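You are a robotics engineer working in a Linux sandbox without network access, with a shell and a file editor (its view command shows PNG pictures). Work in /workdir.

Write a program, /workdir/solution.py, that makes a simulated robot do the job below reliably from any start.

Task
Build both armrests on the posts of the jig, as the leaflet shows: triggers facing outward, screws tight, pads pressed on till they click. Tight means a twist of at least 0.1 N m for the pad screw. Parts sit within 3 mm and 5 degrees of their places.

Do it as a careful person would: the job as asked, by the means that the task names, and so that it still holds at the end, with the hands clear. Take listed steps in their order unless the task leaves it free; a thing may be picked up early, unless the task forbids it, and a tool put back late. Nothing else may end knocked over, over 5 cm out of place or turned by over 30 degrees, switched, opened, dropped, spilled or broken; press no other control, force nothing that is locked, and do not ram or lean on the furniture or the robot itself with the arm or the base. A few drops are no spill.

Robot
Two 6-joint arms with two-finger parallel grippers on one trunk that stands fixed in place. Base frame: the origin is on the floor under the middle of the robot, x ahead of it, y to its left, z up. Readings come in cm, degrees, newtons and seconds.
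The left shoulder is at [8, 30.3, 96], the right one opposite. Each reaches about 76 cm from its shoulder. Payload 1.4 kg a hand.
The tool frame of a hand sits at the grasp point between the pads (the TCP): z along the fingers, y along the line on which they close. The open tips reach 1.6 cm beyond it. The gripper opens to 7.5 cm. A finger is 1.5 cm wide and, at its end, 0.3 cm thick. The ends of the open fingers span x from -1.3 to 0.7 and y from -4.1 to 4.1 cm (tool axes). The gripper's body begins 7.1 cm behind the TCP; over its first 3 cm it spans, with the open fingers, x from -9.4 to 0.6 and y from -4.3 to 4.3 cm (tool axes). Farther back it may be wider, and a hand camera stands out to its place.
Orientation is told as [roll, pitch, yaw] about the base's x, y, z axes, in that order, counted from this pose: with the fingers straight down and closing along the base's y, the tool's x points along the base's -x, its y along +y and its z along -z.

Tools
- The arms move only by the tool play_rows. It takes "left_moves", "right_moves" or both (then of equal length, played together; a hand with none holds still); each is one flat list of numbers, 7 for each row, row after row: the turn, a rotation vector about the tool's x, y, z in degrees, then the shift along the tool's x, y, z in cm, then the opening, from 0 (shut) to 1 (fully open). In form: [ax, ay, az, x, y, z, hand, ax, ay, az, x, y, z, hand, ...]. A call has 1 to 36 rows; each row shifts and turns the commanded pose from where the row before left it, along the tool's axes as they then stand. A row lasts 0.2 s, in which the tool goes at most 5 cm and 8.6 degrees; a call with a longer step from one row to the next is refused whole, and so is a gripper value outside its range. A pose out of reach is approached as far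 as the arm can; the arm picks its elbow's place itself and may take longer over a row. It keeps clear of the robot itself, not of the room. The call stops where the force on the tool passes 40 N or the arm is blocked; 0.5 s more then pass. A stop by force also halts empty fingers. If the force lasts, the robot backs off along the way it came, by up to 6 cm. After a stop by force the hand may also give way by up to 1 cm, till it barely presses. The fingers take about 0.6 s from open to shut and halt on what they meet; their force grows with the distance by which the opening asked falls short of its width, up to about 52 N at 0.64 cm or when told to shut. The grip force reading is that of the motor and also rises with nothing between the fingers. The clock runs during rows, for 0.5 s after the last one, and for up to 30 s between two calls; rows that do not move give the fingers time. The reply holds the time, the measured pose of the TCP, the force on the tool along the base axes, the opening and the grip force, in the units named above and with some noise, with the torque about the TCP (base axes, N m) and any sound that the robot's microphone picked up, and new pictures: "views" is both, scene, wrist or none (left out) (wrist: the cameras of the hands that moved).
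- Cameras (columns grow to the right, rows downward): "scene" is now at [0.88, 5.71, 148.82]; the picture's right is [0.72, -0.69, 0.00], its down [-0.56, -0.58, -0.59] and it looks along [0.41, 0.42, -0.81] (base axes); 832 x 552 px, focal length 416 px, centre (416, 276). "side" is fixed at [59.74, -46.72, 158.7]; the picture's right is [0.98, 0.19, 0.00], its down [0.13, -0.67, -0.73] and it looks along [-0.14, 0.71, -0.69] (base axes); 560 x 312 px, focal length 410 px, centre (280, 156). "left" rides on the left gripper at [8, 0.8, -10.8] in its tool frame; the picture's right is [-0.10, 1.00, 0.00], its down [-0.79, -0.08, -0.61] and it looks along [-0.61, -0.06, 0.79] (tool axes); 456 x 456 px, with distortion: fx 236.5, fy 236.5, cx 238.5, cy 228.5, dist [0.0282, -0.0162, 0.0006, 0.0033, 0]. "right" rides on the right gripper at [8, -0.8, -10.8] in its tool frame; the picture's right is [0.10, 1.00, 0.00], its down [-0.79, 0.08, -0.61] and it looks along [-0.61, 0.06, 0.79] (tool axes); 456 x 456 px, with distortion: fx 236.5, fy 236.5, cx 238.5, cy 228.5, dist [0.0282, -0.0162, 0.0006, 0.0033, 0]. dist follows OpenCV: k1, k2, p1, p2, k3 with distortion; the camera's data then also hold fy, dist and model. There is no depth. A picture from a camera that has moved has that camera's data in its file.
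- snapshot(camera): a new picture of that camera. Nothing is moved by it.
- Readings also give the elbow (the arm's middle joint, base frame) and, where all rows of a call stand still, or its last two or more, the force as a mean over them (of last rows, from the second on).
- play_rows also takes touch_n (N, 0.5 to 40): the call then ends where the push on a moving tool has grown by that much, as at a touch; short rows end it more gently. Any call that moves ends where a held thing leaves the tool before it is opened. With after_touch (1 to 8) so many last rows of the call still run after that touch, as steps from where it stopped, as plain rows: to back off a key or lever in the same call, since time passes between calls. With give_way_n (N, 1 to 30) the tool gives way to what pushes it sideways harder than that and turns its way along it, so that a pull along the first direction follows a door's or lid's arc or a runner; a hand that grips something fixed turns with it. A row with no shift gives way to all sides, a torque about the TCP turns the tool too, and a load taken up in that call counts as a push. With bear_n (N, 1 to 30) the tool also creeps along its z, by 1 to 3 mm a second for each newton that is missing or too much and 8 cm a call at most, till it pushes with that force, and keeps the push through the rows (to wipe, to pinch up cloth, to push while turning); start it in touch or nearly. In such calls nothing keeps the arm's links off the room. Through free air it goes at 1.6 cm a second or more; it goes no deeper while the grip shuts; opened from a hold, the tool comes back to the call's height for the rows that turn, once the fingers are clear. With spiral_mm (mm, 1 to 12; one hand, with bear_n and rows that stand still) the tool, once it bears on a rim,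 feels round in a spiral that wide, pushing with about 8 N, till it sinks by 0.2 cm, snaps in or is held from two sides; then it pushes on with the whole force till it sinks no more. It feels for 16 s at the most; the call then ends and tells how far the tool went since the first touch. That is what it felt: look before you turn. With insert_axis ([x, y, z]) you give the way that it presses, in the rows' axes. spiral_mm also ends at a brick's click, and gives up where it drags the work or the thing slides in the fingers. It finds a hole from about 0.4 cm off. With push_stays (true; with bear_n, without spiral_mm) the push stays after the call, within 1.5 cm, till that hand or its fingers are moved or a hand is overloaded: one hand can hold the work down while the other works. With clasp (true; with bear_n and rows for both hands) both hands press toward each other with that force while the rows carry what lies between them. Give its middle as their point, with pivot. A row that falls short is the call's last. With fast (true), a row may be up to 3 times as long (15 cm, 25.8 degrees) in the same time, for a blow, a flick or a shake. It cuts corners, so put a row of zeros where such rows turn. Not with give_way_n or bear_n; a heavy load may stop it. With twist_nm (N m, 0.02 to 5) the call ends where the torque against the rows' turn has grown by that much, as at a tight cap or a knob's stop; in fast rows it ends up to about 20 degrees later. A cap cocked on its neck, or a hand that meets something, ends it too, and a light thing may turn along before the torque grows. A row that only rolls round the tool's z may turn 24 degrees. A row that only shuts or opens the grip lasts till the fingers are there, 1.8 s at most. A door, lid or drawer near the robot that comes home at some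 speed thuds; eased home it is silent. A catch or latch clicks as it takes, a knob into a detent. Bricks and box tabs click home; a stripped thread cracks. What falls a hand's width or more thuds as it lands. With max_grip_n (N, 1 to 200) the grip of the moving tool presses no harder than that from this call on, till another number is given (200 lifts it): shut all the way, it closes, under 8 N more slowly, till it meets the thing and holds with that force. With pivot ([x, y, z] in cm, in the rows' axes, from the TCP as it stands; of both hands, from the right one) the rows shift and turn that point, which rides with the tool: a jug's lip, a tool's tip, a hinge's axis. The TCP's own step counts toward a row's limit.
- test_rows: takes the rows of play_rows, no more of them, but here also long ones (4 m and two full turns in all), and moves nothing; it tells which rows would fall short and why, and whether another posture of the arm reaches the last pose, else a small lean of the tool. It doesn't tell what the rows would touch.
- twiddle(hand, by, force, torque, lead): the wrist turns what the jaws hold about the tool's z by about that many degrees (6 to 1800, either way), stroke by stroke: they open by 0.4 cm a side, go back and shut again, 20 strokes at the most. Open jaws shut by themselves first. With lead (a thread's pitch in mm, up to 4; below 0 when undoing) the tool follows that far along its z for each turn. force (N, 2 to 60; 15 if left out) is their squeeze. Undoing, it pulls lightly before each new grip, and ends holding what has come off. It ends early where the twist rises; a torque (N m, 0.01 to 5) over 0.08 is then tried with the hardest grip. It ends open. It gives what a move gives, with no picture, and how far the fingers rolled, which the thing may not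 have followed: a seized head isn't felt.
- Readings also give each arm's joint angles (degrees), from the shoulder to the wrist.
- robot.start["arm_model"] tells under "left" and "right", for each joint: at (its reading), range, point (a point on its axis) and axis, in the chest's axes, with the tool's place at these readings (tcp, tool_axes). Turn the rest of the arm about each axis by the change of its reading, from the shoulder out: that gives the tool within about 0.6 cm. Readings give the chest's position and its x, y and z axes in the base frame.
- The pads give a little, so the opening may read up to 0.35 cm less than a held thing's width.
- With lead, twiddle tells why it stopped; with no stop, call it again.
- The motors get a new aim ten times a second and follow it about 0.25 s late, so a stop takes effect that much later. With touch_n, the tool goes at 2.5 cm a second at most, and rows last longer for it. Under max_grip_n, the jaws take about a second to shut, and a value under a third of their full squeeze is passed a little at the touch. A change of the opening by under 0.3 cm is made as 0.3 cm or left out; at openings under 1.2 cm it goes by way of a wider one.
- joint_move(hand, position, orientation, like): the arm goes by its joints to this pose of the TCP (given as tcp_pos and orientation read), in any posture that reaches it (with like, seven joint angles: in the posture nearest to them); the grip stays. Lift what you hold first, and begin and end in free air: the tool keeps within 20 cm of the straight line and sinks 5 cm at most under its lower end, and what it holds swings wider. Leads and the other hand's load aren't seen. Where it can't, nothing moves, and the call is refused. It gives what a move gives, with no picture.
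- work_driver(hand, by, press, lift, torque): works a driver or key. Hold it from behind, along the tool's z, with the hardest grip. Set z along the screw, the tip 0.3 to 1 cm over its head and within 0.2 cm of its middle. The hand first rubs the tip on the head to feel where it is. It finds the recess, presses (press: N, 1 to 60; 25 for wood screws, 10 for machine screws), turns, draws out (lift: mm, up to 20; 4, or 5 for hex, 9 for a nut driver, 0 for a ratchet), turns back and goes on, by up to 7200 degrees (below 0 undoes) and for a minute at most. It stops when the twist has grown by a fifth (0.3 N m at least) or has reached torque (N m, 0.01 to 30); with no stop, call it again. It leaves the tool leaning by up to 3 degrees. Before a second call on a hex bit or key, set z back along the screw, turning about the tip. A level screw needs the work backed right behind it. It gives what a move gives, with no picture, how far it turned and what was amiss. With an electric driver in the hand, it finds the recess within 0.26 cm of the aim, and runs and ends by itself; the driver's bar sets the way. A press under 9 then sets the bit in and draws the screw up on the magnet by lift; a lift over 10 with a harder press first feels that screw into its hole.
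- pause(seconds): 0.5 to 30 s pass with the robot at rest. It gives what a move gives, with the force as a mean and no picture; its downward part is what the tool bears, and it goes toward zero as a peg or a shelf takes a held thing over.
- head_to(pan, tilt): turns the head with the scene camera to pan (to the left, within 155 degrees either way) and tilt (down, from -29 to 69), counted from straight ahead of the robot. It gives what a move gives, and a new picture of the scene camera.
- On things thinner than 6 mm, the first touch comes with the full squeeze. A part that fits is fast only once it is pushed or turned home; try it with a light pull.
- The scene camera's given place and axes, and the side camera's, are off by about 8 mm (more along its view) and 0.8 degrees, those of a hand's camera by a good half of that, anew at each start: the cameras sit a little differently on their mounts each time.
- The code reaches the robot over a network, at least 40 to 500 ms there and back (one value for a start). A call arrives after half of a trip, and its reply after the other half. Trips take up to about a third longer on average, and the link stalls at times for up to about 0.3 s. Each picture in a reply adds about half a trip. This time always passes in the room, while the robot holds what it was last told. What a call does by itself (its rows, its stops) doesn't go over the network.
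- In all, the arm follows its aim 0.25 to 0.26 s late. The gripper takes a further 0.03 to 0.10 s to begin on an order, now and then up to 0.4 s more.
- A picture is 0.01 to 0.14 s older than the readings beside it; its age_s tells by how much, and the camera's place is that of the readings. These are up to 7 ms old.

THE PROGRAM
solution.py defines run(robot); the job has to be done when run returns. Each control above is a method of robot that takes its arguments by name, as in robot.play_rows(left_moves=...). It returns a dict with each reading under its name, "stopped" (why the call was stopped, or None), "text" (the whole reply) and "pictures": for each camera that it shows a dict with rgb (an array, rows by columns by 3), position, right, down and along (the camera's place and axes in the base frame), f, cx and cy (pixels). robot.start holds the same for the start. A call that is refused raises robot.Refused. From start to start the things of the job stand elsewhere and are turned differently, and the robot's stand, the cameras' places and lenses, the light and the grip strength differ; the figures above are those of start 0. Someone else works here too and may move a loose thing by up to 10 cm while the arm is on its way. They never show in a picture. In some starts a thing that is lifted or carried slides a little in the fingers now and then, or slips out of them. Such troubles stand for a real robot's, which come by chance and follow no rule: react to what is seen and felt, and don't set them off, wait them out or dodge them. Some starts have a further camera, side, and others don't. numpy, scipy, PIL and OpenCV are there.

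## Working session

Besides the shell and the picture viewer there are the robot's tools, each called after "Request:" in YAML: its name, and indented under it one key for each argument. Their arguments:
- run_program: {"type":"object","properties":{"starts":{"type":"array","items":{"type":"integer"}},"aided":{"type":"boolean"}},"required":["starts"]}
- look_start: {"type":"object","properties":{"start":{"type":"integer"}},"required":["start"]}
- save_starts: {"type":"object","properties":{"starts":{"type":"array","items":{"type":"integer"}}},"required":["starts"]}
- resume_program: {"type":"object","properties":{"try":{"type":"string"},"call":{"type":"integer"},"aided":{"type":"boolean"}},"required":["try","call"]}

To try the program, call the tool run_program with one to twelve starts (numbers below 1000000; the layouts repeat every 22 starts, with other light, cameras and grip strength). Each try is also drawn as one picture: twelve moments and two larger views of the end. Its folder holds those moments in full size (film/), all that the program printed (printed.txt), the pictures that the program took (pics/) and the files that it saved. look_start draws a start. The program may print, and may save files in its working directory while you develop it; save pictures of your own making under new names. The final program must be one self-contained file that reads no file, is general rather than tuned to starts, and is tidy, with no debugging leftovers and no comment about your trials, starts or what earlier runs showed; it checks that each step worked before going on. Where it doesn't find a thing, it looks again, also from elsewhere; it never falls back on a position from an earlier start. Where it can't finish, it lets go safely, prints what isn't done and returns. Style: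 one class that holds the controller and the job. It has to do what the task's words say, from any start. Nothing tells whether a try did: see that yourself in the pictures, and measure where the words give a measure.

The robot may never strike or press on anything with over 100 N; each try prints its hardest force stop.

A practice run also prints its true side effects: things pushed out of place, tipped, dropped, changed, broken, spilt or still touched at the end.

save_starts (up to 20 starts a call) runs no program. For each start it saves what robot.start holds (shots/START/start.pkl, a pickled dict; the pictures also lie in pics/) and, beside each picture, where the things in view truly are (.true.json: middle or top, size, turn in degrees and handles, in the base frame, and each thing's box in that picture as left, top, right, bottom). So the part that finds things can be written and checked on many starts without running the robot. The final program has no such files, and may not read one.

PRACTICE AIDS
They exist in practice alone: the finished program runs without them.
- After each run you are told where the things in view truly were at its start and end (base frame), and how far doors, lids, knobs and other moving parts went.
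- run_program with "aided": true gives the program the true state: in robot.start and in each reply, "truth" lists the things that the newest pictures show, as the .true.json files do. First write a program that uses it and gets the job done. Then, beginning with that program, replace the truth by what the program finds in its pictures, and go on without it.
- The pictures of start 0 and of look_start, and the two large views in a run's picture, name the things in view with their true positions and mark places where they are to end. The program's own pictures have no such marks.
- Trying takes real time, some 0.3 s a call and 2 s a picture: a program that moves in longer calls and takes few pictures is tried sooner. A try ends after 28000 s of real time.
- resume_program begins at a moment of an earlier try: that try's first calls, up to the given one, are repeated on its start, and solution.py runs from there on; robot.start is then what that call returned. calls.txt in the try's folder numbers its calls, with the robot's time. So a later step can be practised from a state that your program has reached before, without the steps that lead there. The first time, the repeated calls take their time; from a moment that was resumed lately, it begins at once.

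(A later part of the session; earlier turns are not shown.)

```bash
cd /workdir; cat > t14.py <<'E'
from t10 import *
E=[]
for n,O in OUT.items():
    T=O['head0']@inv(O['head']);E.append(np.r_[T[2,3]-TABLE,np.degrees(T[2,:2])])
print(np.mean(E,0),np.std(E,0))
from t12 import *
r=D[14]
for n in (14,5):
  for r in D[n]: print(n,r['k'],np.linalg.inv(r['W'])@r['r'],r['q'].round(),np.sqrt(np.diag(np.linalg.inv(r['W'].T@r['W']))))
E
python3 t14.py | cut -c1-150
```

```text
[ 0.03 -0.03  0.07] [0.96 0.53 0.34]
14 0 [ 0.006  0.131 -0.136 -0.026  0.519 -0.127] [ 17.  26.  86.  46.  72. 107.] [0.03  0.031 0.034 0.088 0.104 0.07 ]
14 0 [-0.038 -0.027 -0.009  0.046  0.247 -0.269] [ 20.  18. 108.  18.  79.  -5.] [0.031 0.032 0.032 0.076 0.078 0.071]
14 0 [-0.068 -0.098 -0.103 -0.059 -0.05  -0.337] [ 12.  40.  70.  54.  51. -84.] [0.03  0.033 0.032 0.073 0.073 0.067]
14 0 [-0.013  0.103 -0.043  0.006  0.345 -0.116] [ 33.  44.  49.  78.  82. -50.] [0.03  0.032 0.034 0.082 0.089 0.07 ]
14 0 [ 0.057 -0.022  0.035 -0.534 -0.138 -0.126] [  38.   43.   63.   59.   83. -113.] [0.03  0.03  0.032 0.076 0.07  0.064]
14 0 [-0.084 -0.008  0.106 -0.329  0.276  0.029] [ 65.  23. 109.  32. 135. -56.] [0.034 0.031 0.034 0.087 0.098 0.079]
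14 0 [-0.007 -0.027  0.079 -0.222  0.419  0.223] [ 52.  -2. 136.  -1. 114.   5.] [0.039 0.031 0.033 0.077 0.079 0.082]
14 0 [-0.075 -0.017 -0.016  0.097 -0.025 -0.156] [ 13.   6. 126.  13.  54. -84.] [0.031 0.034 0.032 0.076 0.083 0.073]
14 0 [ 0.102  0.071  0.082 -0.125 -0.028  0.092] [ 32.   4. 124.  14.  86. -95.] [0.031 0.032 0.033 0.078 0.089 0.072]
14 1 [ 0.161 -0.1   -0.073  0.073  0.402 -0.028] [ 27.  54.  37.  78.  85. 108.] [0.03  0.03  0.033 0.077 0.087 0.065]
14 1 [0.034 0.003 0.091 0.272 0.041 0.066] [34. 38. 77. 37. 93. 32.] [0.031 0.03  0.031 0.075 0.079 0.068]
14 1 [-0.065 -0.031  0.078  0.204 -0.074  0.187] [ 19.  13. 122.  -0.  66. -42.] [0.031 0.033 0.031 0.076 0.076 0.072]
14 1 [ 0.059 -0.072 -0.08   0.164  0.248  0.311] [ 27.  31.  77.  49.  75. -90.] [0.03  0.032 0.034 0.075 0.083 0.068]
14 1 [-0.035 -0.037  0.11   0.242  0.622 -0.11 ] [ 51.   0. 120.  33. 109. -81.] [0.033 0.033 0.036 0.091 0.101 0.084]
14 1 [ 0.011  0.025  0.164  0.085  0.193 -0.258] [ 51.  12. 117.  21. 119.  90.] [0.037 0.031 0.033 0.082 0.083 0.079]
14 1 [-0.292  0.096 -0.106  0.119  0.215  0.375] [10. 45. 64. 72. 58. 73.] [0.03  0.032 0.034 0.09  0.095 0.072]
14 1 [0.064 0.009 0.017 0.192 0.431 0.12 ] [ 39.  47.  50.  76. 101.  87.] [0.031 0.031 0.033 0.082 0.096 0.069]
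14 1 [-0.043  0.029 -0.151  0.367 -0.064  0.238] [ 6. 56. 43. 75. 43. 13.] [0.03  0.033 0.034 0.087 0.096 0.071]
5 0 [ 0.106 -0.019 -0.084  0.016  0.43  -0.085] [ 19.  34.  73.  52.  70. 109.] [0.03  0.031 0.035 0.088 0.106 0.069]
5 0 [ 0.095  0.016 -0.002  0.089  0.113  0.143] [ 40.  34.  85.  32. 108.  23.] [0.031 0.031 0.031 0.076 0.076 0.072]
5 0 [-0.122  0.047 -0.027 -0.04  -0.16   0.079] [-1. 48. 57. 73. 36.  6.] [0.031 0.038 0.036 0.095 0.1   0.077]
5 0 [ 0.073 -0.079  0.072 -0.154  0.264 -0.045] [ 41.  23.  97.  30.  92. -81.] [0.03  0.031 0.033 0.074 0.083 0.069]
5 0 [-0.173  0.041  0.08  -0.051 -0.25  -0.188] [  5.  15. 120.  13.  43. -54.] [0.032 0.04  0.032 0.083 0.087 0.088]
5 0 [-0.01   0.033  0.003  0.064  0.224  0.   ] [ 33.  19. 107.  18.  94. -27.] [0.031 0.032 0.032 0.081 0.084 0.074]
5 1 [-0.008 -0.122 -0.173  0.097  0.247  0.11 ] [ 6. 50. 65. 55. 63. 95.] [0.03  0.031 0.033 0.08  0.085 0.066]
5 1 [-0.019 -0.034  0.005 -0.117  0.366 -0.194] [ 52.  33.  84.  50. 137.  55.] [0.033 0.031 0.032 0.074 0.077 0.072]
5 1 [-0.048  0.114  0.05   0.003  0.171  0.313] [16. 26. 94. 33. 66. -2.] [0.031 0.031 0.032 0.077 0.083 0.07 ]
5 1 [-0.037  0.058 -0.109  0.122 -0.044  0.166] [   4.   30.   85.   56.   51. -109.] [0.03  0.035 0.033 0.08  0.081 0.072]
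5 1 [ 0.017 -0.02   0.135  0.26   0.349 -0.079] [  60.   51.   67.   54.  133. -108.] [0.031 0.031 0.033 0.082 0.088 0.071]
5 1 [-0.096  0.113  0.084  0.414  0.356 -0.038] [ 67.  14. 113.  34. 133. -73.] [0.034 0.031 0.036 0.093 0.103 0.081]
5 1 [-0.048  0.029  0.036 -0.015  0.196 -0.126] [ 42. -10. 146.  -3. 106.  13.] [0.043 0.033 0.034 0.081 0.081 0.093]
5 1 [-0.148 -0.016 -0.075 -0.085 -0.029  0.129] [  7.  15. 120.  13.  51. -54.] [0.031 0.034 0.031 0.077 0.076 0.075]
5 1 [ 0.163 -0.065  0.008  0.17  -0.021 -0.043] [ 29.  30.  85.  36.  82. -62.] [0.03  0.031 0.032 0.07  0.077 0.066]
5 1 [ 0.085 -0.001  0.082  0.079  0.152 -0.101] [ 47.  46.  62.  55. 118. -49.] [0.03  0.031 0.032 0.085 0.091 0.067]
```

```bash
cd /workdir; python3 - <<'E'
import re
s=open('src/a_geo.py').read()
s=s.replace('''def link_poses(side, q):
    """Poses of upper arm, forearm, wrist and tool for joint angles q (..., 6)."""
    q = np.moveaxis(np.asarray(q, float), -1, 0)
    upper = shift(6, 30 * side, 96) @ rot(Z, -side * q[0])''','''def link_poses(arm, q):
    """Poses of upper arm, forearm, wrist and tool for joint angles q (..., 6)."""
    side, q = arm.side, np.moveaxis(np.asarray(q, float), -1, 0)
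    upper = arm.base @ rot(Z, -side * q[0])''')
s=s.replace('''def forward(side, q):
    return link_poses(side, q)[3]


def inverse(side, tool):
    """Joint angles for tool poses (..., 4, 4); nan where the arm is too short."""
    wrist = apply(tool, [-4.4, 0, -16.63]) - [6, 30 * side, 96]
''','''def forward(arm, q):
    return link_poses(arm, q)[3]


def inverse(arm, tool):
    """Joint angles for tool poses (..., 4, 4); nan where the arm is too short."""
    side, tool = arm.side, inv(arm.base) @ tool
    wrist = apply(tool, [-4.4, 0, -16.63])
''')
s=s.replace('''def joint_room(q):''','''def joint_torques(arm, q, point, force):
    """Torques (N m) at the joints from a force at a point of the tool."""
    spots = apply(forward(arm, q + np.vstack([np.zeros(6), 0.01 * np.eye(6)])), point)
    return (spots[1:] - spots[0]) @ force / np.radians(1)


def joint_room(q):''')
s=s.replace("FRICTION_PLAY =","STIFFNESS = np.radians([80, 80, 80, 10, 10, 10])\nFRICTION_PLAY =")
s=s.replace('''def to_step(pose):
    return np.r_[pose[:3, 3], Rotation.from_matrix(pose[:3, :3]).as_rotvec(degrees=True)]''','''def to_step(pose):
    return np.concatenate([pose[..., :3, 3], Rotation.from_matrix(pose[..., :3, :3]).as_rotvec(degrees=True)], -1)''')
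open('src/a_geo.py','w').write(s)
for f in ('c_motion','d_look','e_plan'):
    s=open(f'src/{f}.py').read()
    s=re.sub(r'(forward|inverse|link_poses)\(arm\.side,',r'\1(arm,',s)
    if f=='c_motion':
        s=s.replace("fine = inverse(arm, arm.read_pose)","fine = inverse(arm.nominal, arm.read_pose)").replace("poses = forward(arm, np.linspace(last, aim, count + 1))","poses = forward(arm.nominal, np.linspace(last, aim, count + 1))")
        s=s.replace("steps = np.array([to_step(step) for step in inv(poses[:-1]) @ poses[1:]])","steps = to_step(inv(poses[:-1]) @ poses[1:])")
        s=s.replace("""offset=np.zeros(6), backlash=np.array([0.2, 0, 0, 0, 0, 0]),""","""nominal=Record(side=side, base=shift(6, 30 * side, 96)),
                                  base=shift(6, 30 * side, 96), offset=np.zeros(6), backlash=np.array([0.14, 0.02, 0, 0, 0.01, 0.05]),""")
    open(f'src/{f}.py','w').write(s)
E
cat > t15.py <<'E'
from sw import *
from scipy.optimize import least_squares
OUT=pickle.load(open('jigviews.pkl','rb'))
BASE=np.array([0,0,-.3,0,-.9,0]);sig=np.array([.06,.06,.06,.14,.14,.14])
def solve(n,mounts=None):
    O=OUT[n];V=[v for v in O['views'] if v['share']>.72]
    A={h:[v for v in V if v['hand']==h] for h in SIDES}
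    pre={h:(np.array([v['read'] for v in A[h]]),np.array([v['slack'] for v in A[h]])/.2,np.array([v['seen'] for v in A[h]])) for h in SIDES}
    def arms(x):
        return {h:Record(side=SIDES[h],offset=p[:6],base=shift(6,30*SIDES[h],96)@from_step(BASE+p[6:12]),mount=A[h][0]['mount']@from_step(p[12:18]),back=.14+p[18]) for h,p in zip(SIDES,x[3:].reshape(2,-1))}
    def errs(x):
        J=O['J']@flat(*x[:3],0)
        return np.vstack([to_step(inv(J)@forward(a,pre[h][0]+a.offset+pre[h][1]*a.back)@a.mount@pre[h][2]) for h,a in arms(x).items()])
    W=np.array([np.linalg.cholesky(np.linalg.inv(v['cov']+np.diag(sig**2))).T for h in SIDES for v in A[h]])
    pr=np.r_[2,2,1,np.tile([1.5,.5,.7,2.7,1.7,2]+[.2,.2,.3,.3,.4,.05]+[.4]*3+[.4]*3+[.07],2)]
    r=least_squares(lambda x:np.r_[(W@errs(x)[...,None]).ravel(),x/pr],np.zeros(41),method='lm',max_nfev=250)
    return r,errs(r.x),arms(r.x),O['J']@flat(*r.x[:3],0),np.linalg.inv(r.jac.T@r.jac)
if __name__=='__main__':
    C={};XS=[];E=[]
    for n in OUT:
        r,e,arms,J,cov=solve(n);C[n]=dict(arms=arms,J=J,mcov={h:cov[15+19*k:21+19*k,15+19*k:21+19*k] for k,h in enumerate(SIDES)});XS+=list(r.x[3:].reshape(2,-1));E.append(e)
        print(n,round(r.cost),J[:2,3],yaw_of(J).round(2),end='; ')
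    print();print(np.mean(XS,0));print(np.std(XS,0));print(np.sqrt(np.diag(cov))[3:22]);print(np.vstack(E).std(0))
    pickle.dump(C,open('cal.pkl','wb'))
E
python3 t15.py
```

```text
0 48 [49.45 36.5 ] 43.94; 1 28 [56.32 -3.05] -0.16; 10 55 [56.79 -2.81] 0.33; 11 50 [56.3  -5.44] -2.91; 12 31 [ 60.82 -13.88] -1.02; 2 30 [55.65 -2.11] 0.91; 4 56 [59.71  1.31] -0.52; 5 33 [55.11 -2.81] 0.5; 6 38 [55.98  8.41] 1.4; 7 42 [55.5  -8.36] -0.51; 8 195 [55.67 -1.52] 1.74; 13 34 [55.38  7.72] 0.8; 14 37 [55.43  1.42] -0.68; 15 38 [55.1  -2.69] 0.48; 16 70 [55.48  5.79] -1.59; 18 34 [47.48 37.23] 44.69; 19 33 [54.32 -4.61] -2.29; 20 37 [ 55.27 -10.34] -2.76; 21 59 [54.66 17.33] 0.9; 
[-0.03  0.4   0.09  0.47  0.02 -0.39  0.    0.   -0.21 -0.03  0.25 -0.    0.08  0.05 -0.02 -0.08  0.09  0.08 -0.02]
[1.5  0.3  0.44 2.63 1.59 2.08 0.11 0.13 0.2  0.34 0.29 0.   0.27 0.29 0.59 0.28 0.25 0.18 0.03]
[0.31 0.23 0.25 0.25 0.09 0.41 0.19 0.16 0.17 0.11 0.15 0.05 0.09 0.06 0.08 0.07 0.24 0.31 0.04]
[0.06 0.06 0.05 0.13 0.12 0.11]
```

```bash
cd /workdir; cat > shape.py <<'E'
from sw import *
CAL=pickle.load(open('/workdir/cal.pkl','rb'))
def true_jig(n,J):
    if n in (0,18): return flat(47.4,37.4,45)
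    return flat(56 if J[0,3]<58 else 61,-2.8+5*round((pickle.load(open('/workdir/jigviews.pkl','rb'))[n]['J'][1,3]+2.8)/5),0)
def calibrated(n):
    R=Replay(RUNS[n]);C=CAL[n];J=true_jig(n,C['J']);R.jig=body('jig',J)
    for h,a in R.arms.items():
        c=C['arms'][h];a.offset,a.mount,a.base=c.offset,c.mount,J@inv(C['J'])@c.base
        if 'fmount' in C: a.mount=C['fmount'][h]
    return R
def shape_fit(kind,make,p,sp,groups,iters=4,reach=2,verbose=True):
    """groups: list of (sightings, others)"""
    p0=np.array(p,float);p=p0.copy();sp=np.broadcast_to(sp,p.shape)
    for it in range(iters):
        MODELS[kind]=make(p);P=[[x.points for x in make(p+1e-3*e)] for e in np.vstack([np.zeros(len(p)),np.eye(len(p))])]
        off=np.cumsum([0]+[len(x) for x in P[0]]);P=np.array([np.vstack(x) for x in P])
        N=np.diag(np.r_[sp,.3]**-2.);g=np.r_[(p-p0)/sp**2,0];shares=[];rs=[]
        for S,others in groups:
            sh=fit(S,others,(reach+1,reach));shares+=list(sh[:,1])
            free=[]
            for v,i in S: free+=[b for b in lineage(v.camera)+lineage(i) if b.sigma is not None and not any(b is f for f in free)]
            A=[];B=[];r=[];w=[]
            for v,i in S:
                pts,nr,uv,src=outline_points(v,i,others)
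                if not len(uv): continue
                f,ww=find_edges(v,uv,nr,reach,0);val=lambda pts:(project(v,apply(world(i),pts))*nr).sum(1);base=val(pts)
                cols=[]
                for b in free:
                    for k in range(6):
                        b.step[k]+=1e-3;cols.append((val(pts)-base)/1e-3);b.step[k]-=1e-3
                A.append(np.array(cols).T)
                if i.kind==kind:
                    o=off[src[:,0].astype(int)];a,b_=o+src[:,1].astype(int),o+src[:,2].astype(int);s=src[:,3:]
                    B.append(np.array([(val(x[a]*(1-s)+x[b_]*s)-base)/1e-3 for x in P[1:]]+[np.zeros(len(f))]).T)
                else: B.append(np.zeros((len(f),len(p)+1)))
                r.append(-f);w.append(ww/(1+(f/.6)**2)/.36)
            if not A: continue
            A,B,r,w=np.vstack(A),np.vstack(B),np.concatenate(r),np.concatenate(w);pr=np.concatenate([np.broadcast_to(b.sigma,6) for b in free])**-2.;st=np.concatenate([b.step for b in free])
            Haa=np.linalg.inv(A.T@(A*w[:,None])+np.diag(pr));Hab=A.T@(B*w[:,None]);ga=A.T@(w*r)+pr*st
            N+=B.T@(B*w[:,None])-Hab.T@Haa@Hab;g+=B.T@(w*r)-Hab.T@Haa@ga;rs.append(np.sqrt((w*r*r).sum()/(w.sum()+1e-9)))
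        p=p-np.linalg.solve(N,g)[:-1]
        if verbose and it in(0,iters-1): print(kind,it,'share',np.mean(shares).round(3),'rms',np.mean(rs).round(3),p,flush=True)
    if verbose: print('   sd',np.round(np.sqrt(np.diag(np.linalg.inv(N)))[:-1],3))
    MODELS[kind]=make(p);return p
E
python3 - <<'E'
s=open('/workdir/src/b3_vision.py').read()
s=s.replace('''    points, normals, sources = [np.zeros((0, 3))], [np.zeros((0, 2))], [np.zeros((0, 4))]
''','''    points, normals, sources, shadows = [np.zeros((0, 3))], [np.zeros((0, 2))], [np.zeros((0, 4))], []
''')
s=s.replace('''        sides = np.diff(flat_corners[ring], axis=0)
''','''        sides = np.diff(flat_corners[ring], axis=0)
        if part.outline == 'rim':
            shadows.append((index, flat_corners[ring[:-1]], unit(sides)[:, ::-1] * [1, -1]))
''')
s=s.replace('''    uv = pixels(view, apply(local, points))
    keep = (uv > 2).all(1) & (uv < np.array(view.rgb.shape[1::-1]) - 3).all(1)
''','''    seen = apply(local, points)
    uv = pixels(view, seen)
    keep = (uv > 2).all(1) & (uv < np.array(view.rgb.shape[1::-1]) - 3).all(1)
    outside = seen[:, :2] / seen[:, 2:] * view.focal + normals
    for _, corners, outward in shadows:
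        keep &= ~np.isin(sources[:, 0], [index for index, *_ in shadows]) | (((outside[:, None] - corners) * outward).sum(2).max(1) > 0)
''')
open('/workdir/src/b3_vision.py','w').write(s)
E
cat > t16.py <<'E'
from shape import *
def make(p):
    z=[p[0],.6,-.6,-1.8,-3.0];front=.63;back=p[1:6];t=p[6:11];inner=[0,0,p[11],p[12],p[13]]
    lv=[np.array([[front,0,z[k]],[front,t[k],z[k]],[back[k],inner[k],z[k]],[back[k],inner[k]+.3,z[k]]]) for k in range(5)]
    return [piece(lv[k],lv[k+1],outline='rim') for k in range(4)]
p=[1.55,-.45,-1.27,-2.25,-3.3,-4.6,.3,.42,.68,1.05,1.45,0,0,0]
G=[];RS={}
for n in RUNS:
    R=calibrated(n)
    for h,a in R.arms.items():
        cam=body('block',a.mount,body('block',np.eye(4)),sigma=[.1,.1,.1,.1,.3,.3]);S=[]
        for m in [m for m in R.M if m[1]=='jig' and m[2]==h and R.L[m[0]][3][h]['width']>3][:4]:
            v=R.view(m[0],h);v.hand.pose=np.eye(4);v.robot_parts=[x for x in v.robot_parts if x.parent is v.hand];v.camera=cam;v.rgb=v.rgb.astype(np.uint8);S+=[(v,f) for f in v.robot_parts if f.kind=='finger']
        G.append((S,[]));RS[n,h]=cam
MODELS['finger']=make(p)
for S,o in G: fit(S,o,(5,4,3),3)
p=shape_fit('finger',make,p,.3,G,6)
E=np.array([c.step for c in RS.values()]);print(E.mean(0),E.std(0));print(np.sqrt(np.diag(cam.covariance)))
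for (n,h),c in RS.items(): CAL[n].setdefault('fmount',{})[h]=c.pose@from_step(c.step)
pickle.dump(CAL,open('cal2.pkl','wb'))
tile([overlay(G[k][0][j][0],[f for _,f in G[k][0][j:j+2]],[],box=(110,180,370,350),sc=3,gam=.5) for k in (3,8) for j in (0,2)],2)
E
python3 t16.py
```

```text
finger 0 share 0.793 rms 0.411 [ 1.5  -0.42 -1.28 -2.22 -3.21 -4.12  0.28  0.45  0.65  1.02  1.53  0.02  0.06 -0.13]
finger 5 share 0.976 rms 0.254 [ 1.2  -0.42 -1.04 -2.03 -3.14 -4.34  0.26  0.39  0.58  0.87  1.41  0.01  0.09  0.19]
   sd [0.01 0.01 0.01 0.01 0.01 0.13 0.   0.   0.   0.   0.01 0.   0.   0.03]
[-0.01  0.07 -0.13 -0.03  0.01 -0.  ] [0.05 0.08 0.09 0.02 0.09 0.21]
[0.04 0.02 0.02 0.09 0.16 0.07]
```

View /workdir/v/a.png

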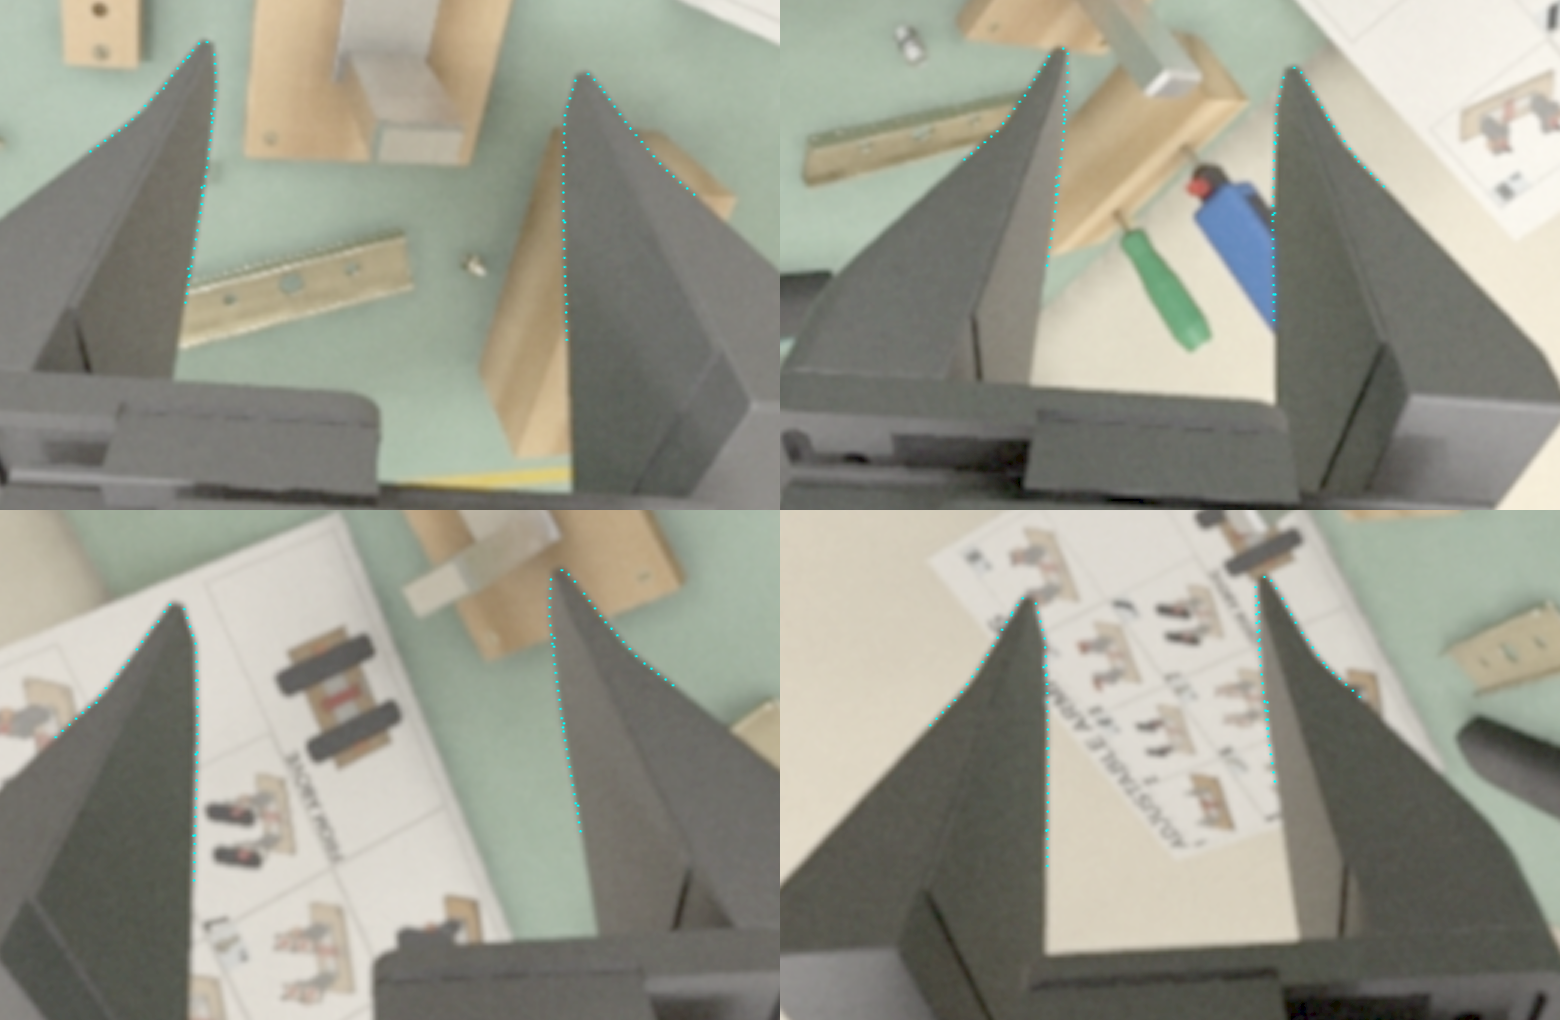

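```bash
cd /workdir; python3 - <<'E'
s=open('t16.py').read()
s=s.replace("front=.63;","front=[p[14],p[15],p[15],p[16],p[17]];").replace("[[front,0,z[k]],[front,t[k],z[k]],[back[k],inner[k],z[k]],[back[k],inner[k]+.3,z[k]]]","[[front[k],0,z[k]],[front[k],t[k],z[k]],[back[k],inner[k],z[k] if k else p[18]],[back[k],inner[k]+.26,z[k] if k else p[18]]]")
s=s.replace("p=[1.55,-.45,-1.27,-2.25,-3.3,-4.6,.3,.42,.68,1.05,1.45,0,0,0]","p=[1.35,-.42,-1.1,-2.05,-3.14,-4.34,.26,.39,.58,.87,1.41,0,.09,.19,.55,.55,.55,.55,1.35]")
s=s.replace("print(E.mean(0),E.std(0))","print(E.mean(0),E.std(0),E[::2].mean(0),E[1::2].mean(0))")
open('t16.py','w').write(s)
E
python3 t16.py
```

```text
finger 0 share 0.941 rms 0.305 [ 1.14 -0.39 -1.02 -1.97 -3.07 -4.28  0.23  0.39  0.58  0.83  1.33  0.    0.08  0.18  0.63  0.59  0.62  0.67  1.18]
finger 5 share 0.974 rms 0.232 [ 0.91 -0.43 -0.8  -1.76 -2.87 -4.16  0.25  0.34  0.55  0.75  1.23 -0.01  0.07  0.19  0.6   0.59  0.62  0.64  0.94]
   sd [0.01 0.02 0.02 0.02 0.02 0.13 0.01 0.   0.   0.   0.02 0.   0.   0.03 0.02 0.02 0.02 0.03 0.01]
[-0.01  0.26 -0.33 -0.07  0.01 -0.01] [0.05 0.08 0.09 0.02 0.1  0.22] [-0.01  0.26 -0.35 -0.08  0.02  0.04] [-0.    0.26 -0.32 -0.07  0.01 -0.05]
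[0.04 0.02 0.02 0.09 0.16 0.08]
```

```bash
cd /workdir; python3 - <<'E'
s=open('src/b2_models.py').read()
a=s.index("    'finger': [piece");b=s.index("    'finger base'")
s=s[:a]+"    'finger': finger_pieces(),\n"+s[b:]
s=s.replace('''MODELS = {''','''def finger_pieces():
    levels = [np.array([[0.61, 0, z], [0.61, thick, z], [back, inner, z], [back, inner + 0.26, z]])
              for z, thick, back, inner in [(1.35, 0.25, -0.43, 0), (1.02, 0.34, -0.8, 0), (-0.18, 0.55, -1.76, 0),
                                            (-1.38, 0.75, -2.87, 0.07), (-2.58, 1.23, -4.16, 0.19)]]
    return [piece(upper, lower, outline='rim') for upper, lower in zip(levels, levels[1:])]


MODELS = {''')
s=s.replace("prism(-4.4, 0.7, 0, 1.5, -2.9, -2.9)","prism(-4.2, 0.7, 0, 1.3, -2.6, -2.6)")
open('src/b2_models.py','w').write(s)
s=open('t16.py').read()
s=s.replace("MODELS['finger']=make(p)\n","").replace("p=shape_fit('finger',make,p,.3,G,6)","print(np.mean([fit(S,o,(3,2,2))[:,1].mean() for S,o in G]))")
open('t16.py','w').write(s)
E
python3 t16.py; cp cal2.pkl cal.pkl
cat > t17.py <<'E'
from shape import *
def truth_pose(t):
    k=KIND[t['name']];T=flat(*t['centre'][:2],t['yaw'])
    if k=='screw': T=shift(*t['centre'])@rot(Z,t['yaw'])@rot(Y,78)@shift(z=.5)
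    return T
def closeups(kind,starts=None):
    for n in starts or RUNS:
        R=calibrated(n);seen={}
        for m in R.M:
            if m[1]=='part' and m[3]==kind:
                T=[t for t in R.L[m[0]][2]['truth'] if KIND.get(t['name'])==kind and norm(np.subtract(t['centre'],m[4]['centre']))<(9 if kind=='driver' else .3)]
                if T: seen.setdefault(tuple(T[0]['centre']),(T[0],[]))[1].append(R.view(m[0],m[2]))
        for t,V in seen.values(): yield n,R,t,V
if __name__=='__main__':
    kind=sys.argv[1];half=int(sys.argv[2]);sc=float(sys.argv[3]);ims=[];lab=[]
    for n,R,t,V in closeups(kind,list(map(int,sys.argv[5:]))):
        b=body(kind,truth_pose(t))
        for v in V: ims.append(overlay(v,[b],box=around(v,t['centre'],half),sc=sc,gam=.6 if kind in('column','pad') else .85));lab.append(f"{n} {t['yaw']}")
    tile(ims,int(sys.argv[4]),labels=lab)
E
python3 t17.py trigger 42 5 4 1 5 14
```

```text
0.9754024166042371
[-0.    0.08 -0.09  0.04  0.01 -0.  ] [0.05 0.08 0.09 0.02 0.09 0.2 ] [-0.    0.08 -0.11  0.04 -0.01  0.04] [-0.01  0.08 -0.08  0.04  0.02 -0.04]
[0.05 0.02 0.02 0.09 0.16 0.08]
```

View /workdir/v/a.png

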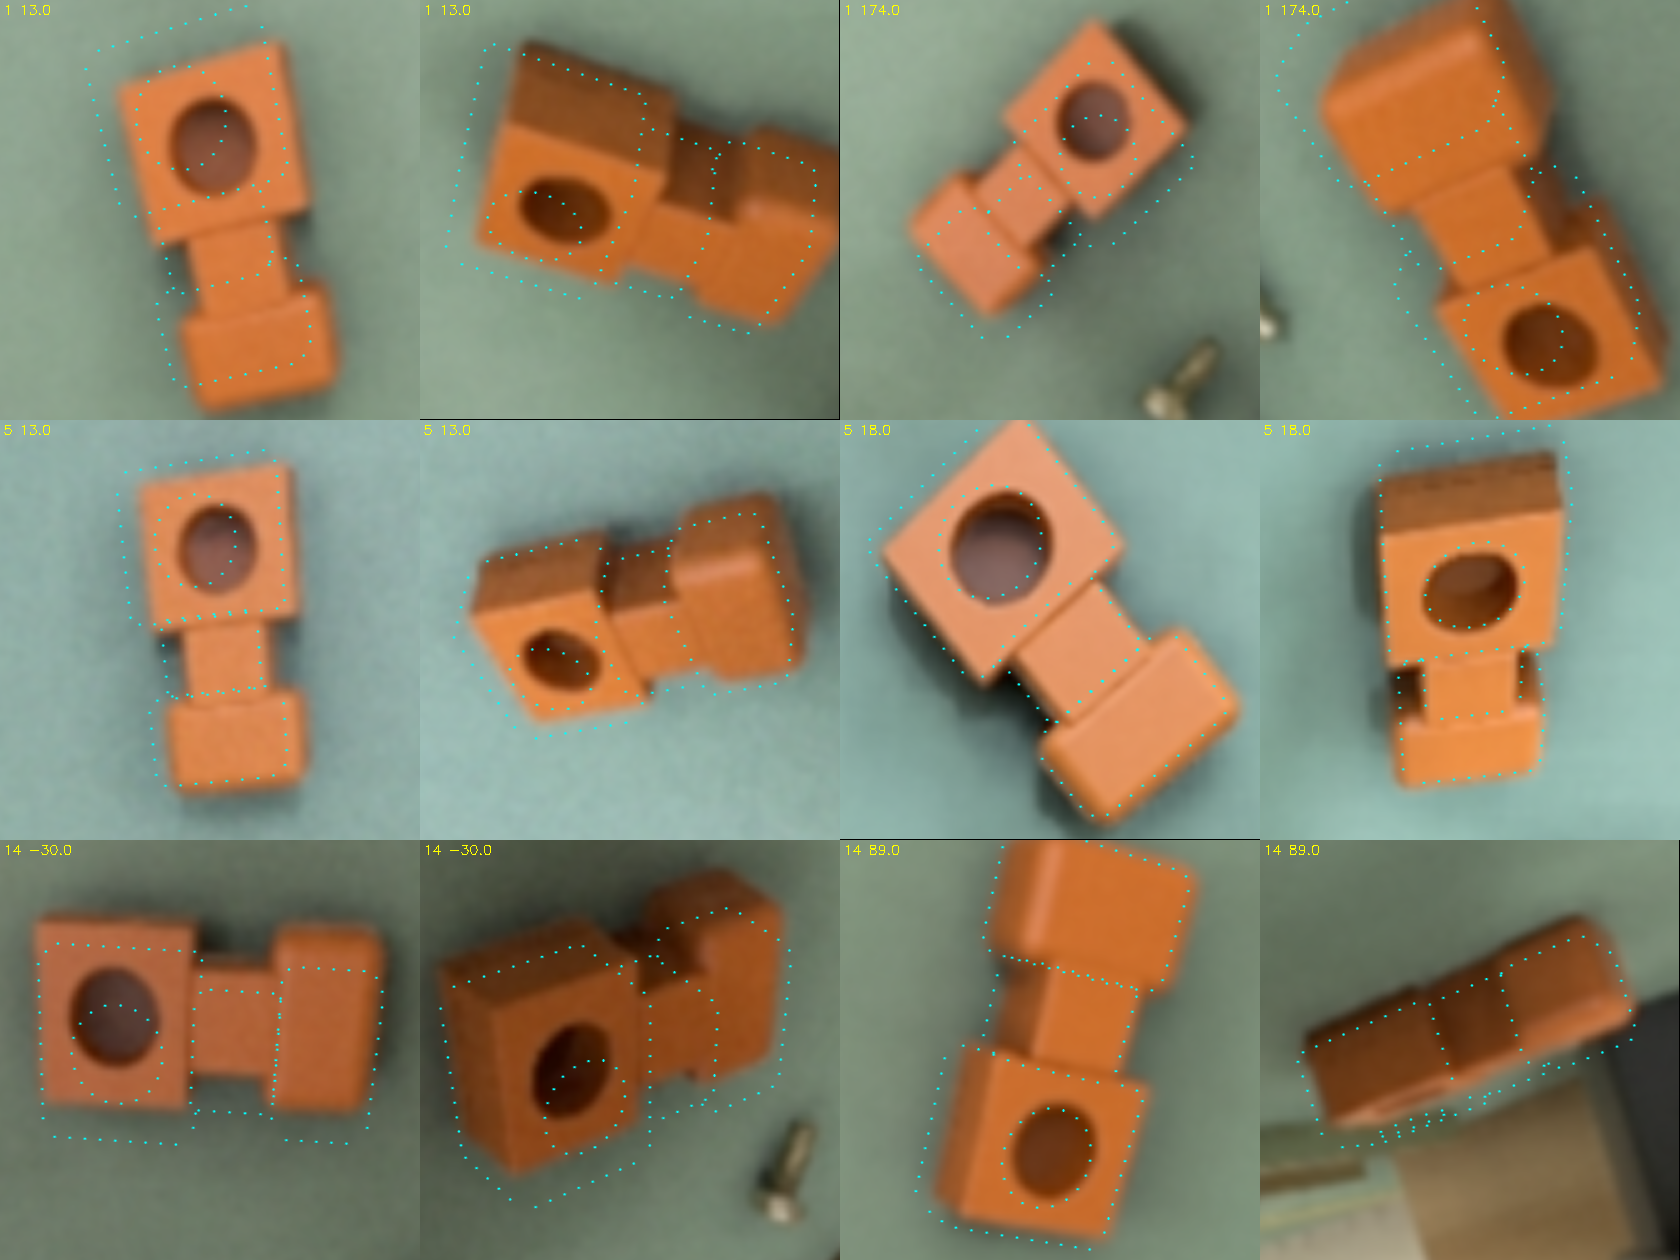

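```bash
cd /workdir; python3 - <<'E'
s=open('src/b2_models.py').read()
s=s.replace("[(1.35, 0.25, -0.43, 0), (1.02, 0.34, -0.8, 0), (-0.18, 0.55, -1.76, 0),","[(1.47, 0.25, -0.43, 0), (1.14, 0.34, -0.8, 0), (-0.06, 0.55, -1.76, 0),").replace("(-1.38, 0.75, -2.87, 0.07), (-2.58, 1.23, -4.16, 0.19)","(-1.26, 0.75, -2.87, 0.07), (-2.46, 1.23, -4.16, 0.19)")
open('src/b2_models.py','w').write(s)
E
python3 - <<'E'
import pickle
C=pickle.load(open('/workdir/cal.pkl','rb'))
for c in C.values(): c.pop('fmount',None)
pickle.dump(C,open('/workdir/cal.pkl','wb'))
E
python3 t16.py; cp cal2.pkl cal.pkl
python3 - <<'E'
s=open('/workdir/t15.py').read()
s=s.replace("mount=A[h][0]['mount']@from_step(p[12:18])","mount=FM[n]['fmount'][h]@from_step(p[12:18])").replace("[.4]*3+[.4]*3","[.06,.04,.04,.1,.18,.1]").replace("BASE=","FM=pickle.load(open('cal2.pkl','rb'));BASE=").replace("method='lm',max_nfev=250","loss='soft_l1',f_scale=2,max_nfev=30")
open('/workdir/t15.py','w').write(s)
E
python3 t15.py | tail -4
cat > t18.py <<'E'
from t17 import *
def groups(kind,starts=None,slide=12,zs=.1):
    G=[];info=[]
    for n,R,t,V in closeups(kind,starts):
        rest=SCREW_LYING if kind=='screw' else np.eye(4);T=truth_pose(t)
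        f=body('block',flat(*T[:2,3],t['yaw']),sigma=[.6,.6,zs,.1,.1,4]);b=body(kind,rest,f)
        for v in V:
            h=int(1.3*np.linalg.norm(t['size'])/2*236/norm(world(v.camera)[:3,3]-t['centre']))+25
            v.hand.sigma=[.1,.1,.1,.2,.2,.2];v.rgb=v.rgb.astype(np.uint8);v.image=v.image.astype(np.float32)
        S=[(v,b) for v in V if len(outline_points(v,b,[b])[0])>8]
        if not S: continue
        fit(S[:1],[b],(5,4,3),slide);r=fit(S,[b],(4,3,2),4)
        G.append((S,[b]));info.append((n,t,r))
    return G,info
def show(G,info,half,sc,cols,pick=None,gam=.8):
    ims=[];lab=[]
    for k in (range(len(G)) if pick is None else pick):
        for v,b in G[k][0]: ims.append(overlay(v,[b],box=around(v,apply(world(b),MODELS[b.kind][0].centre*[0,0,1]),half),sc=sc,gam=gam));lab.append(f"{k}/{info[k][0]}")
    tile(ims,cols,labels=lab)
def report(G,info,name):
    E=[(n,*t['centre'][:2],*(world(S[0][1].parent)[:3,3]-S[0][1].parent.pose[:3,3]),S[0][1].parent.step[5],fit(S,o,(2,))[:,1].mean()) for (S,o),(n,t,r) in zip(G,info)]
    E=np.array(E);np.save(name+'_err.npy',E);print('err mean',E[:,3:].mean(0),'sd',E[:,3:].std(0),'low shares',np.sort(E[:,-1])[:8])
if __name__=='__main__':
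    G,info=groups('trigger')
    def make(p): return [piece(prism(-2.45,p[0],-p[1],p[1],0,p[2])),piece(prism(p[0],p[3],-p[4],p[4],0,p[5])),piece(prism(p[3],p[6],-p[7],p[7],0,p[8],.25,.25)),piece(disc(p[9],0,p[2],p[10])),piece(prism(-2.45,p[0],-p[1],p[1],p[2],p[2]))]
    ok=[k for k in range(len(G)) if info[k][2][:,1].min()>.4];print(len(G),len(ok))
    shape_fit('trigger',make,[-.23,1.1,1.55,1,.65,1.5,2.45,1.15,1.5,-1.33,.65],.3,[G[k] for k in ok],5)
    report(G,info,'trigger');show(G,info,46,4,5,range(3,10))
E
time python3 t18.py
```

```text
0.9749513561929357
[-0.01  0.02 -0.01  0.05  0.01 -0.  ] [0.05 0.08 0.09 0.02 0.09 0.2 ] [-0.01  0.02 -0.03  0.05  0.01  0.03] [-0.01  0.02  0.    0.05  0.02 -0.03]
[0.04 0.02 0.02 0.09 0.16 0.08]
[-0.03  0.4   0.07  0.5   0.01 -0.36  0.    0.   -0.23 -0.02  0.24 -0.    0.   -0.    0.01 -0.04  0.   -0.   -0.02]
[1.56 0.29 0.43 2.71 1.59 2.17 0.09 0.13 0.26 0.32 0.29 0.   0.02 0.03 0.02 0.03 0.08 0.03 0.03]
[0.33 0.26 0.33 0.32 0.12 0.2  0.2  0.17 0.17 0.13 0.17 0.05 0.05 0.03 0.04 0.06 0.1  0.1  0.04]
[0.06 0.06 0.06 0.14 0.12 0.11]
38 37
trigger 0 share 0.737 rms 0.454 [-0.27  1.14  1.49  0.95  0.67  1.48  2.39  1.16  1.49 -1.35  0.64]
trigger 4 share 0.882 rms 0.32 [-0.31  1.19  1.4   0.88  0.68  1.42  2.38  1.17  1.43 -1.37  0.64]
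   sd [0.   0.   0.   0.   0.   0.01 0.01 0.   0.01 0.   0.  ]
err mean [ 0.15  0.17 -0.06  0.04  0.88] sd [0.35 0.2  0.06 0.33 0.12] low shares [0.44 0.46 0.7  0.79 0.82 0.83 0.83 0.85]
real	0m8.018s
user	0m7.881s
sys	0m0.291s
```

View /workdir/v/a.png

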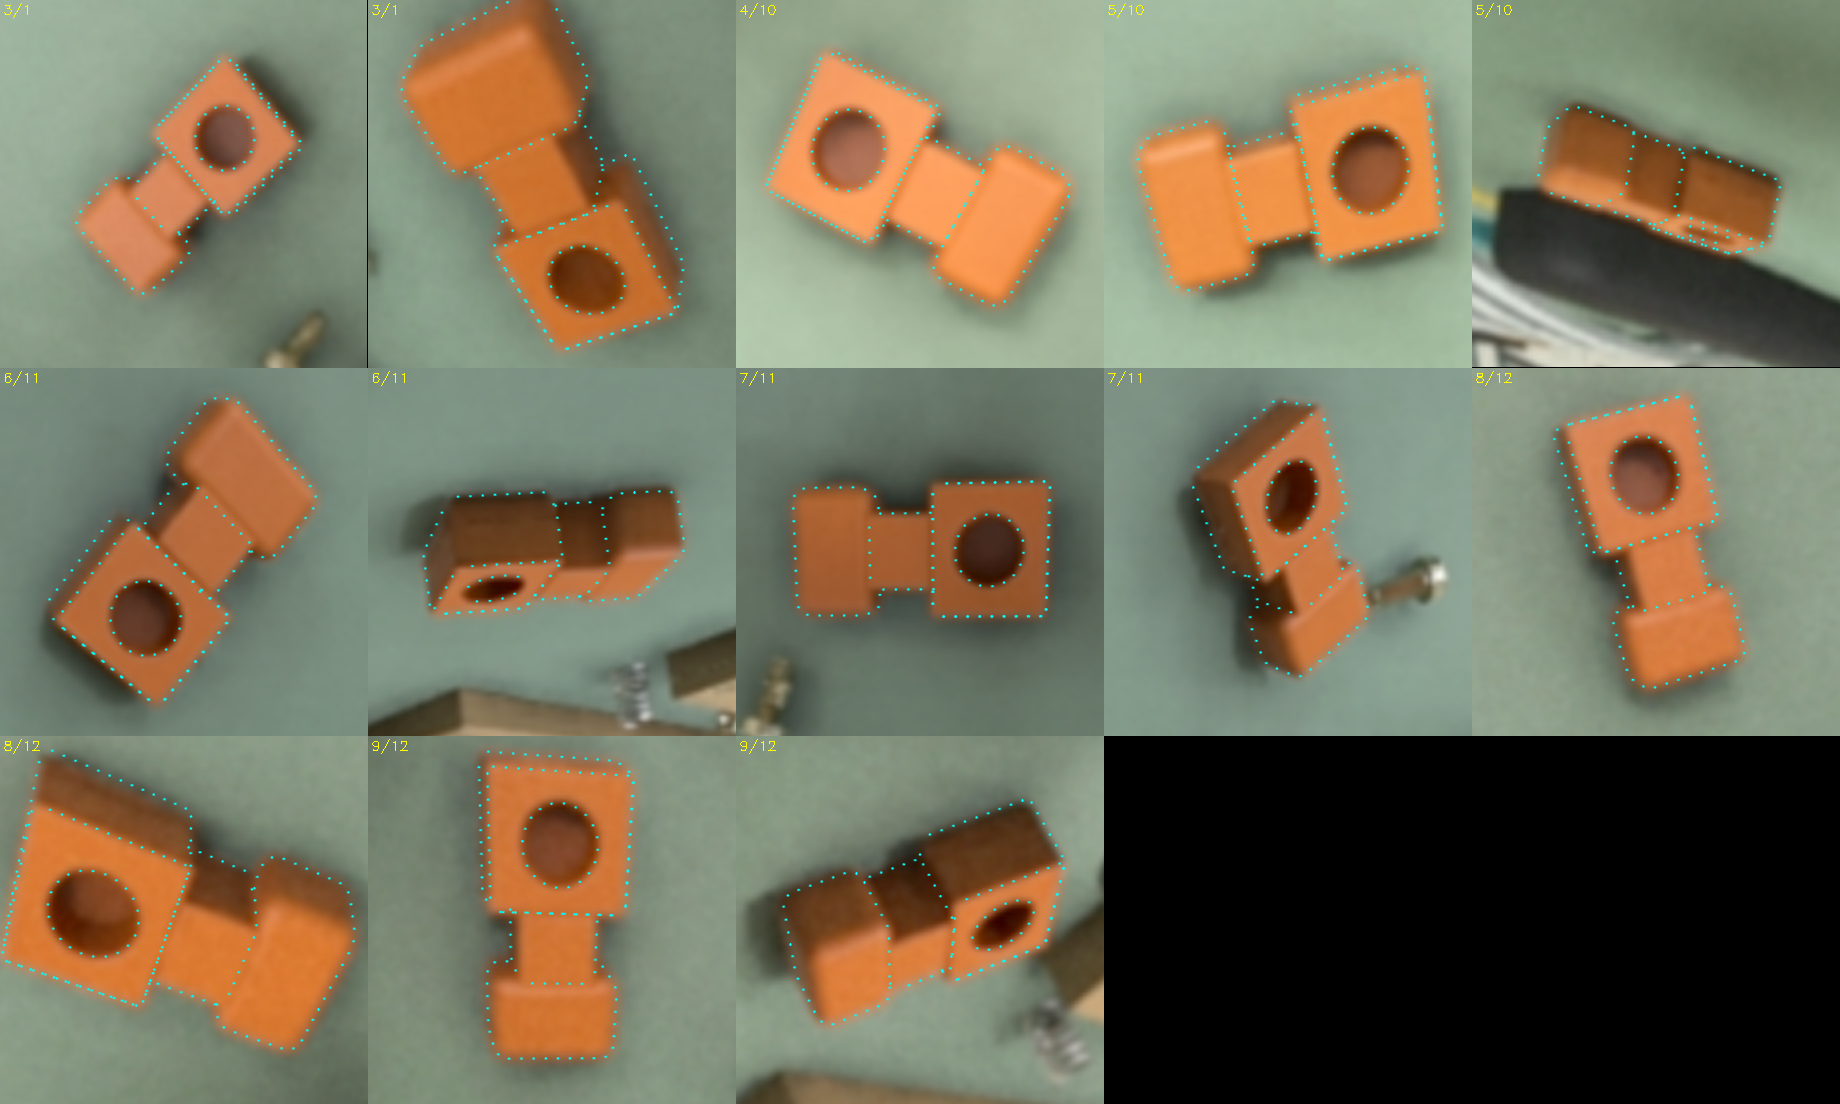

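```bash
cd /workdir; cat > t19.py <<'E'
from t18 import *
G,info=groups('column')
def make(p): return [piece(prism(p[0],p[1],-p[2],p[2],0,p[3],.2)),piece(prism(-p[4],p[4],-p[5],p[5],p[3],8.4)),piece(prism(p[6],p[7],-p[8],p[8],8.4,8.4)),piece(disc(0,p[9],8.4,p[10])),piece(disc(0,-p[9],8.4,p[10]))]
ok=[k for k in range(len(G)) if info[k][2][:,1].min()>.4];print(len(G),len(ok))
shape_fit('column',make,[-1.55,1.55,2.45,6,1.9,4.8,-1.15,1.15,1.25,3.6,.28],.3,[G[k] for k in ok],5)
report(G,info,'column');show(G,info,80,2.8,4,range(3,9),.5)
E
time python3 t19.py
```

```text
38 38
column 0 share 0.847 rms 0.333 [-1.5   1.5   2.39  5.99  1.88  4.76 -1.12  1.14  1.22  3.58  0.31]
column 4 share 0.894 rms 0.257 [-1.48  1.48  2.36  5.99  1.87  4.75 -1.11  1.13  1.21  3.57  0.31]
   sd [0. 0. 0. 0. 0. 0. 0. 0. 0. 0. 0.]
err mean [ 0.19  0.2  -0.09  0.15  0.89] sd [0.39 0.14 0.05 0.35 0.06] low shares [0.68 0.7  0.84 0.86 0.86 0.86 0.86 0.87]
real	0m8.687s
user	0m8.375s
sys	0m0.333s
```

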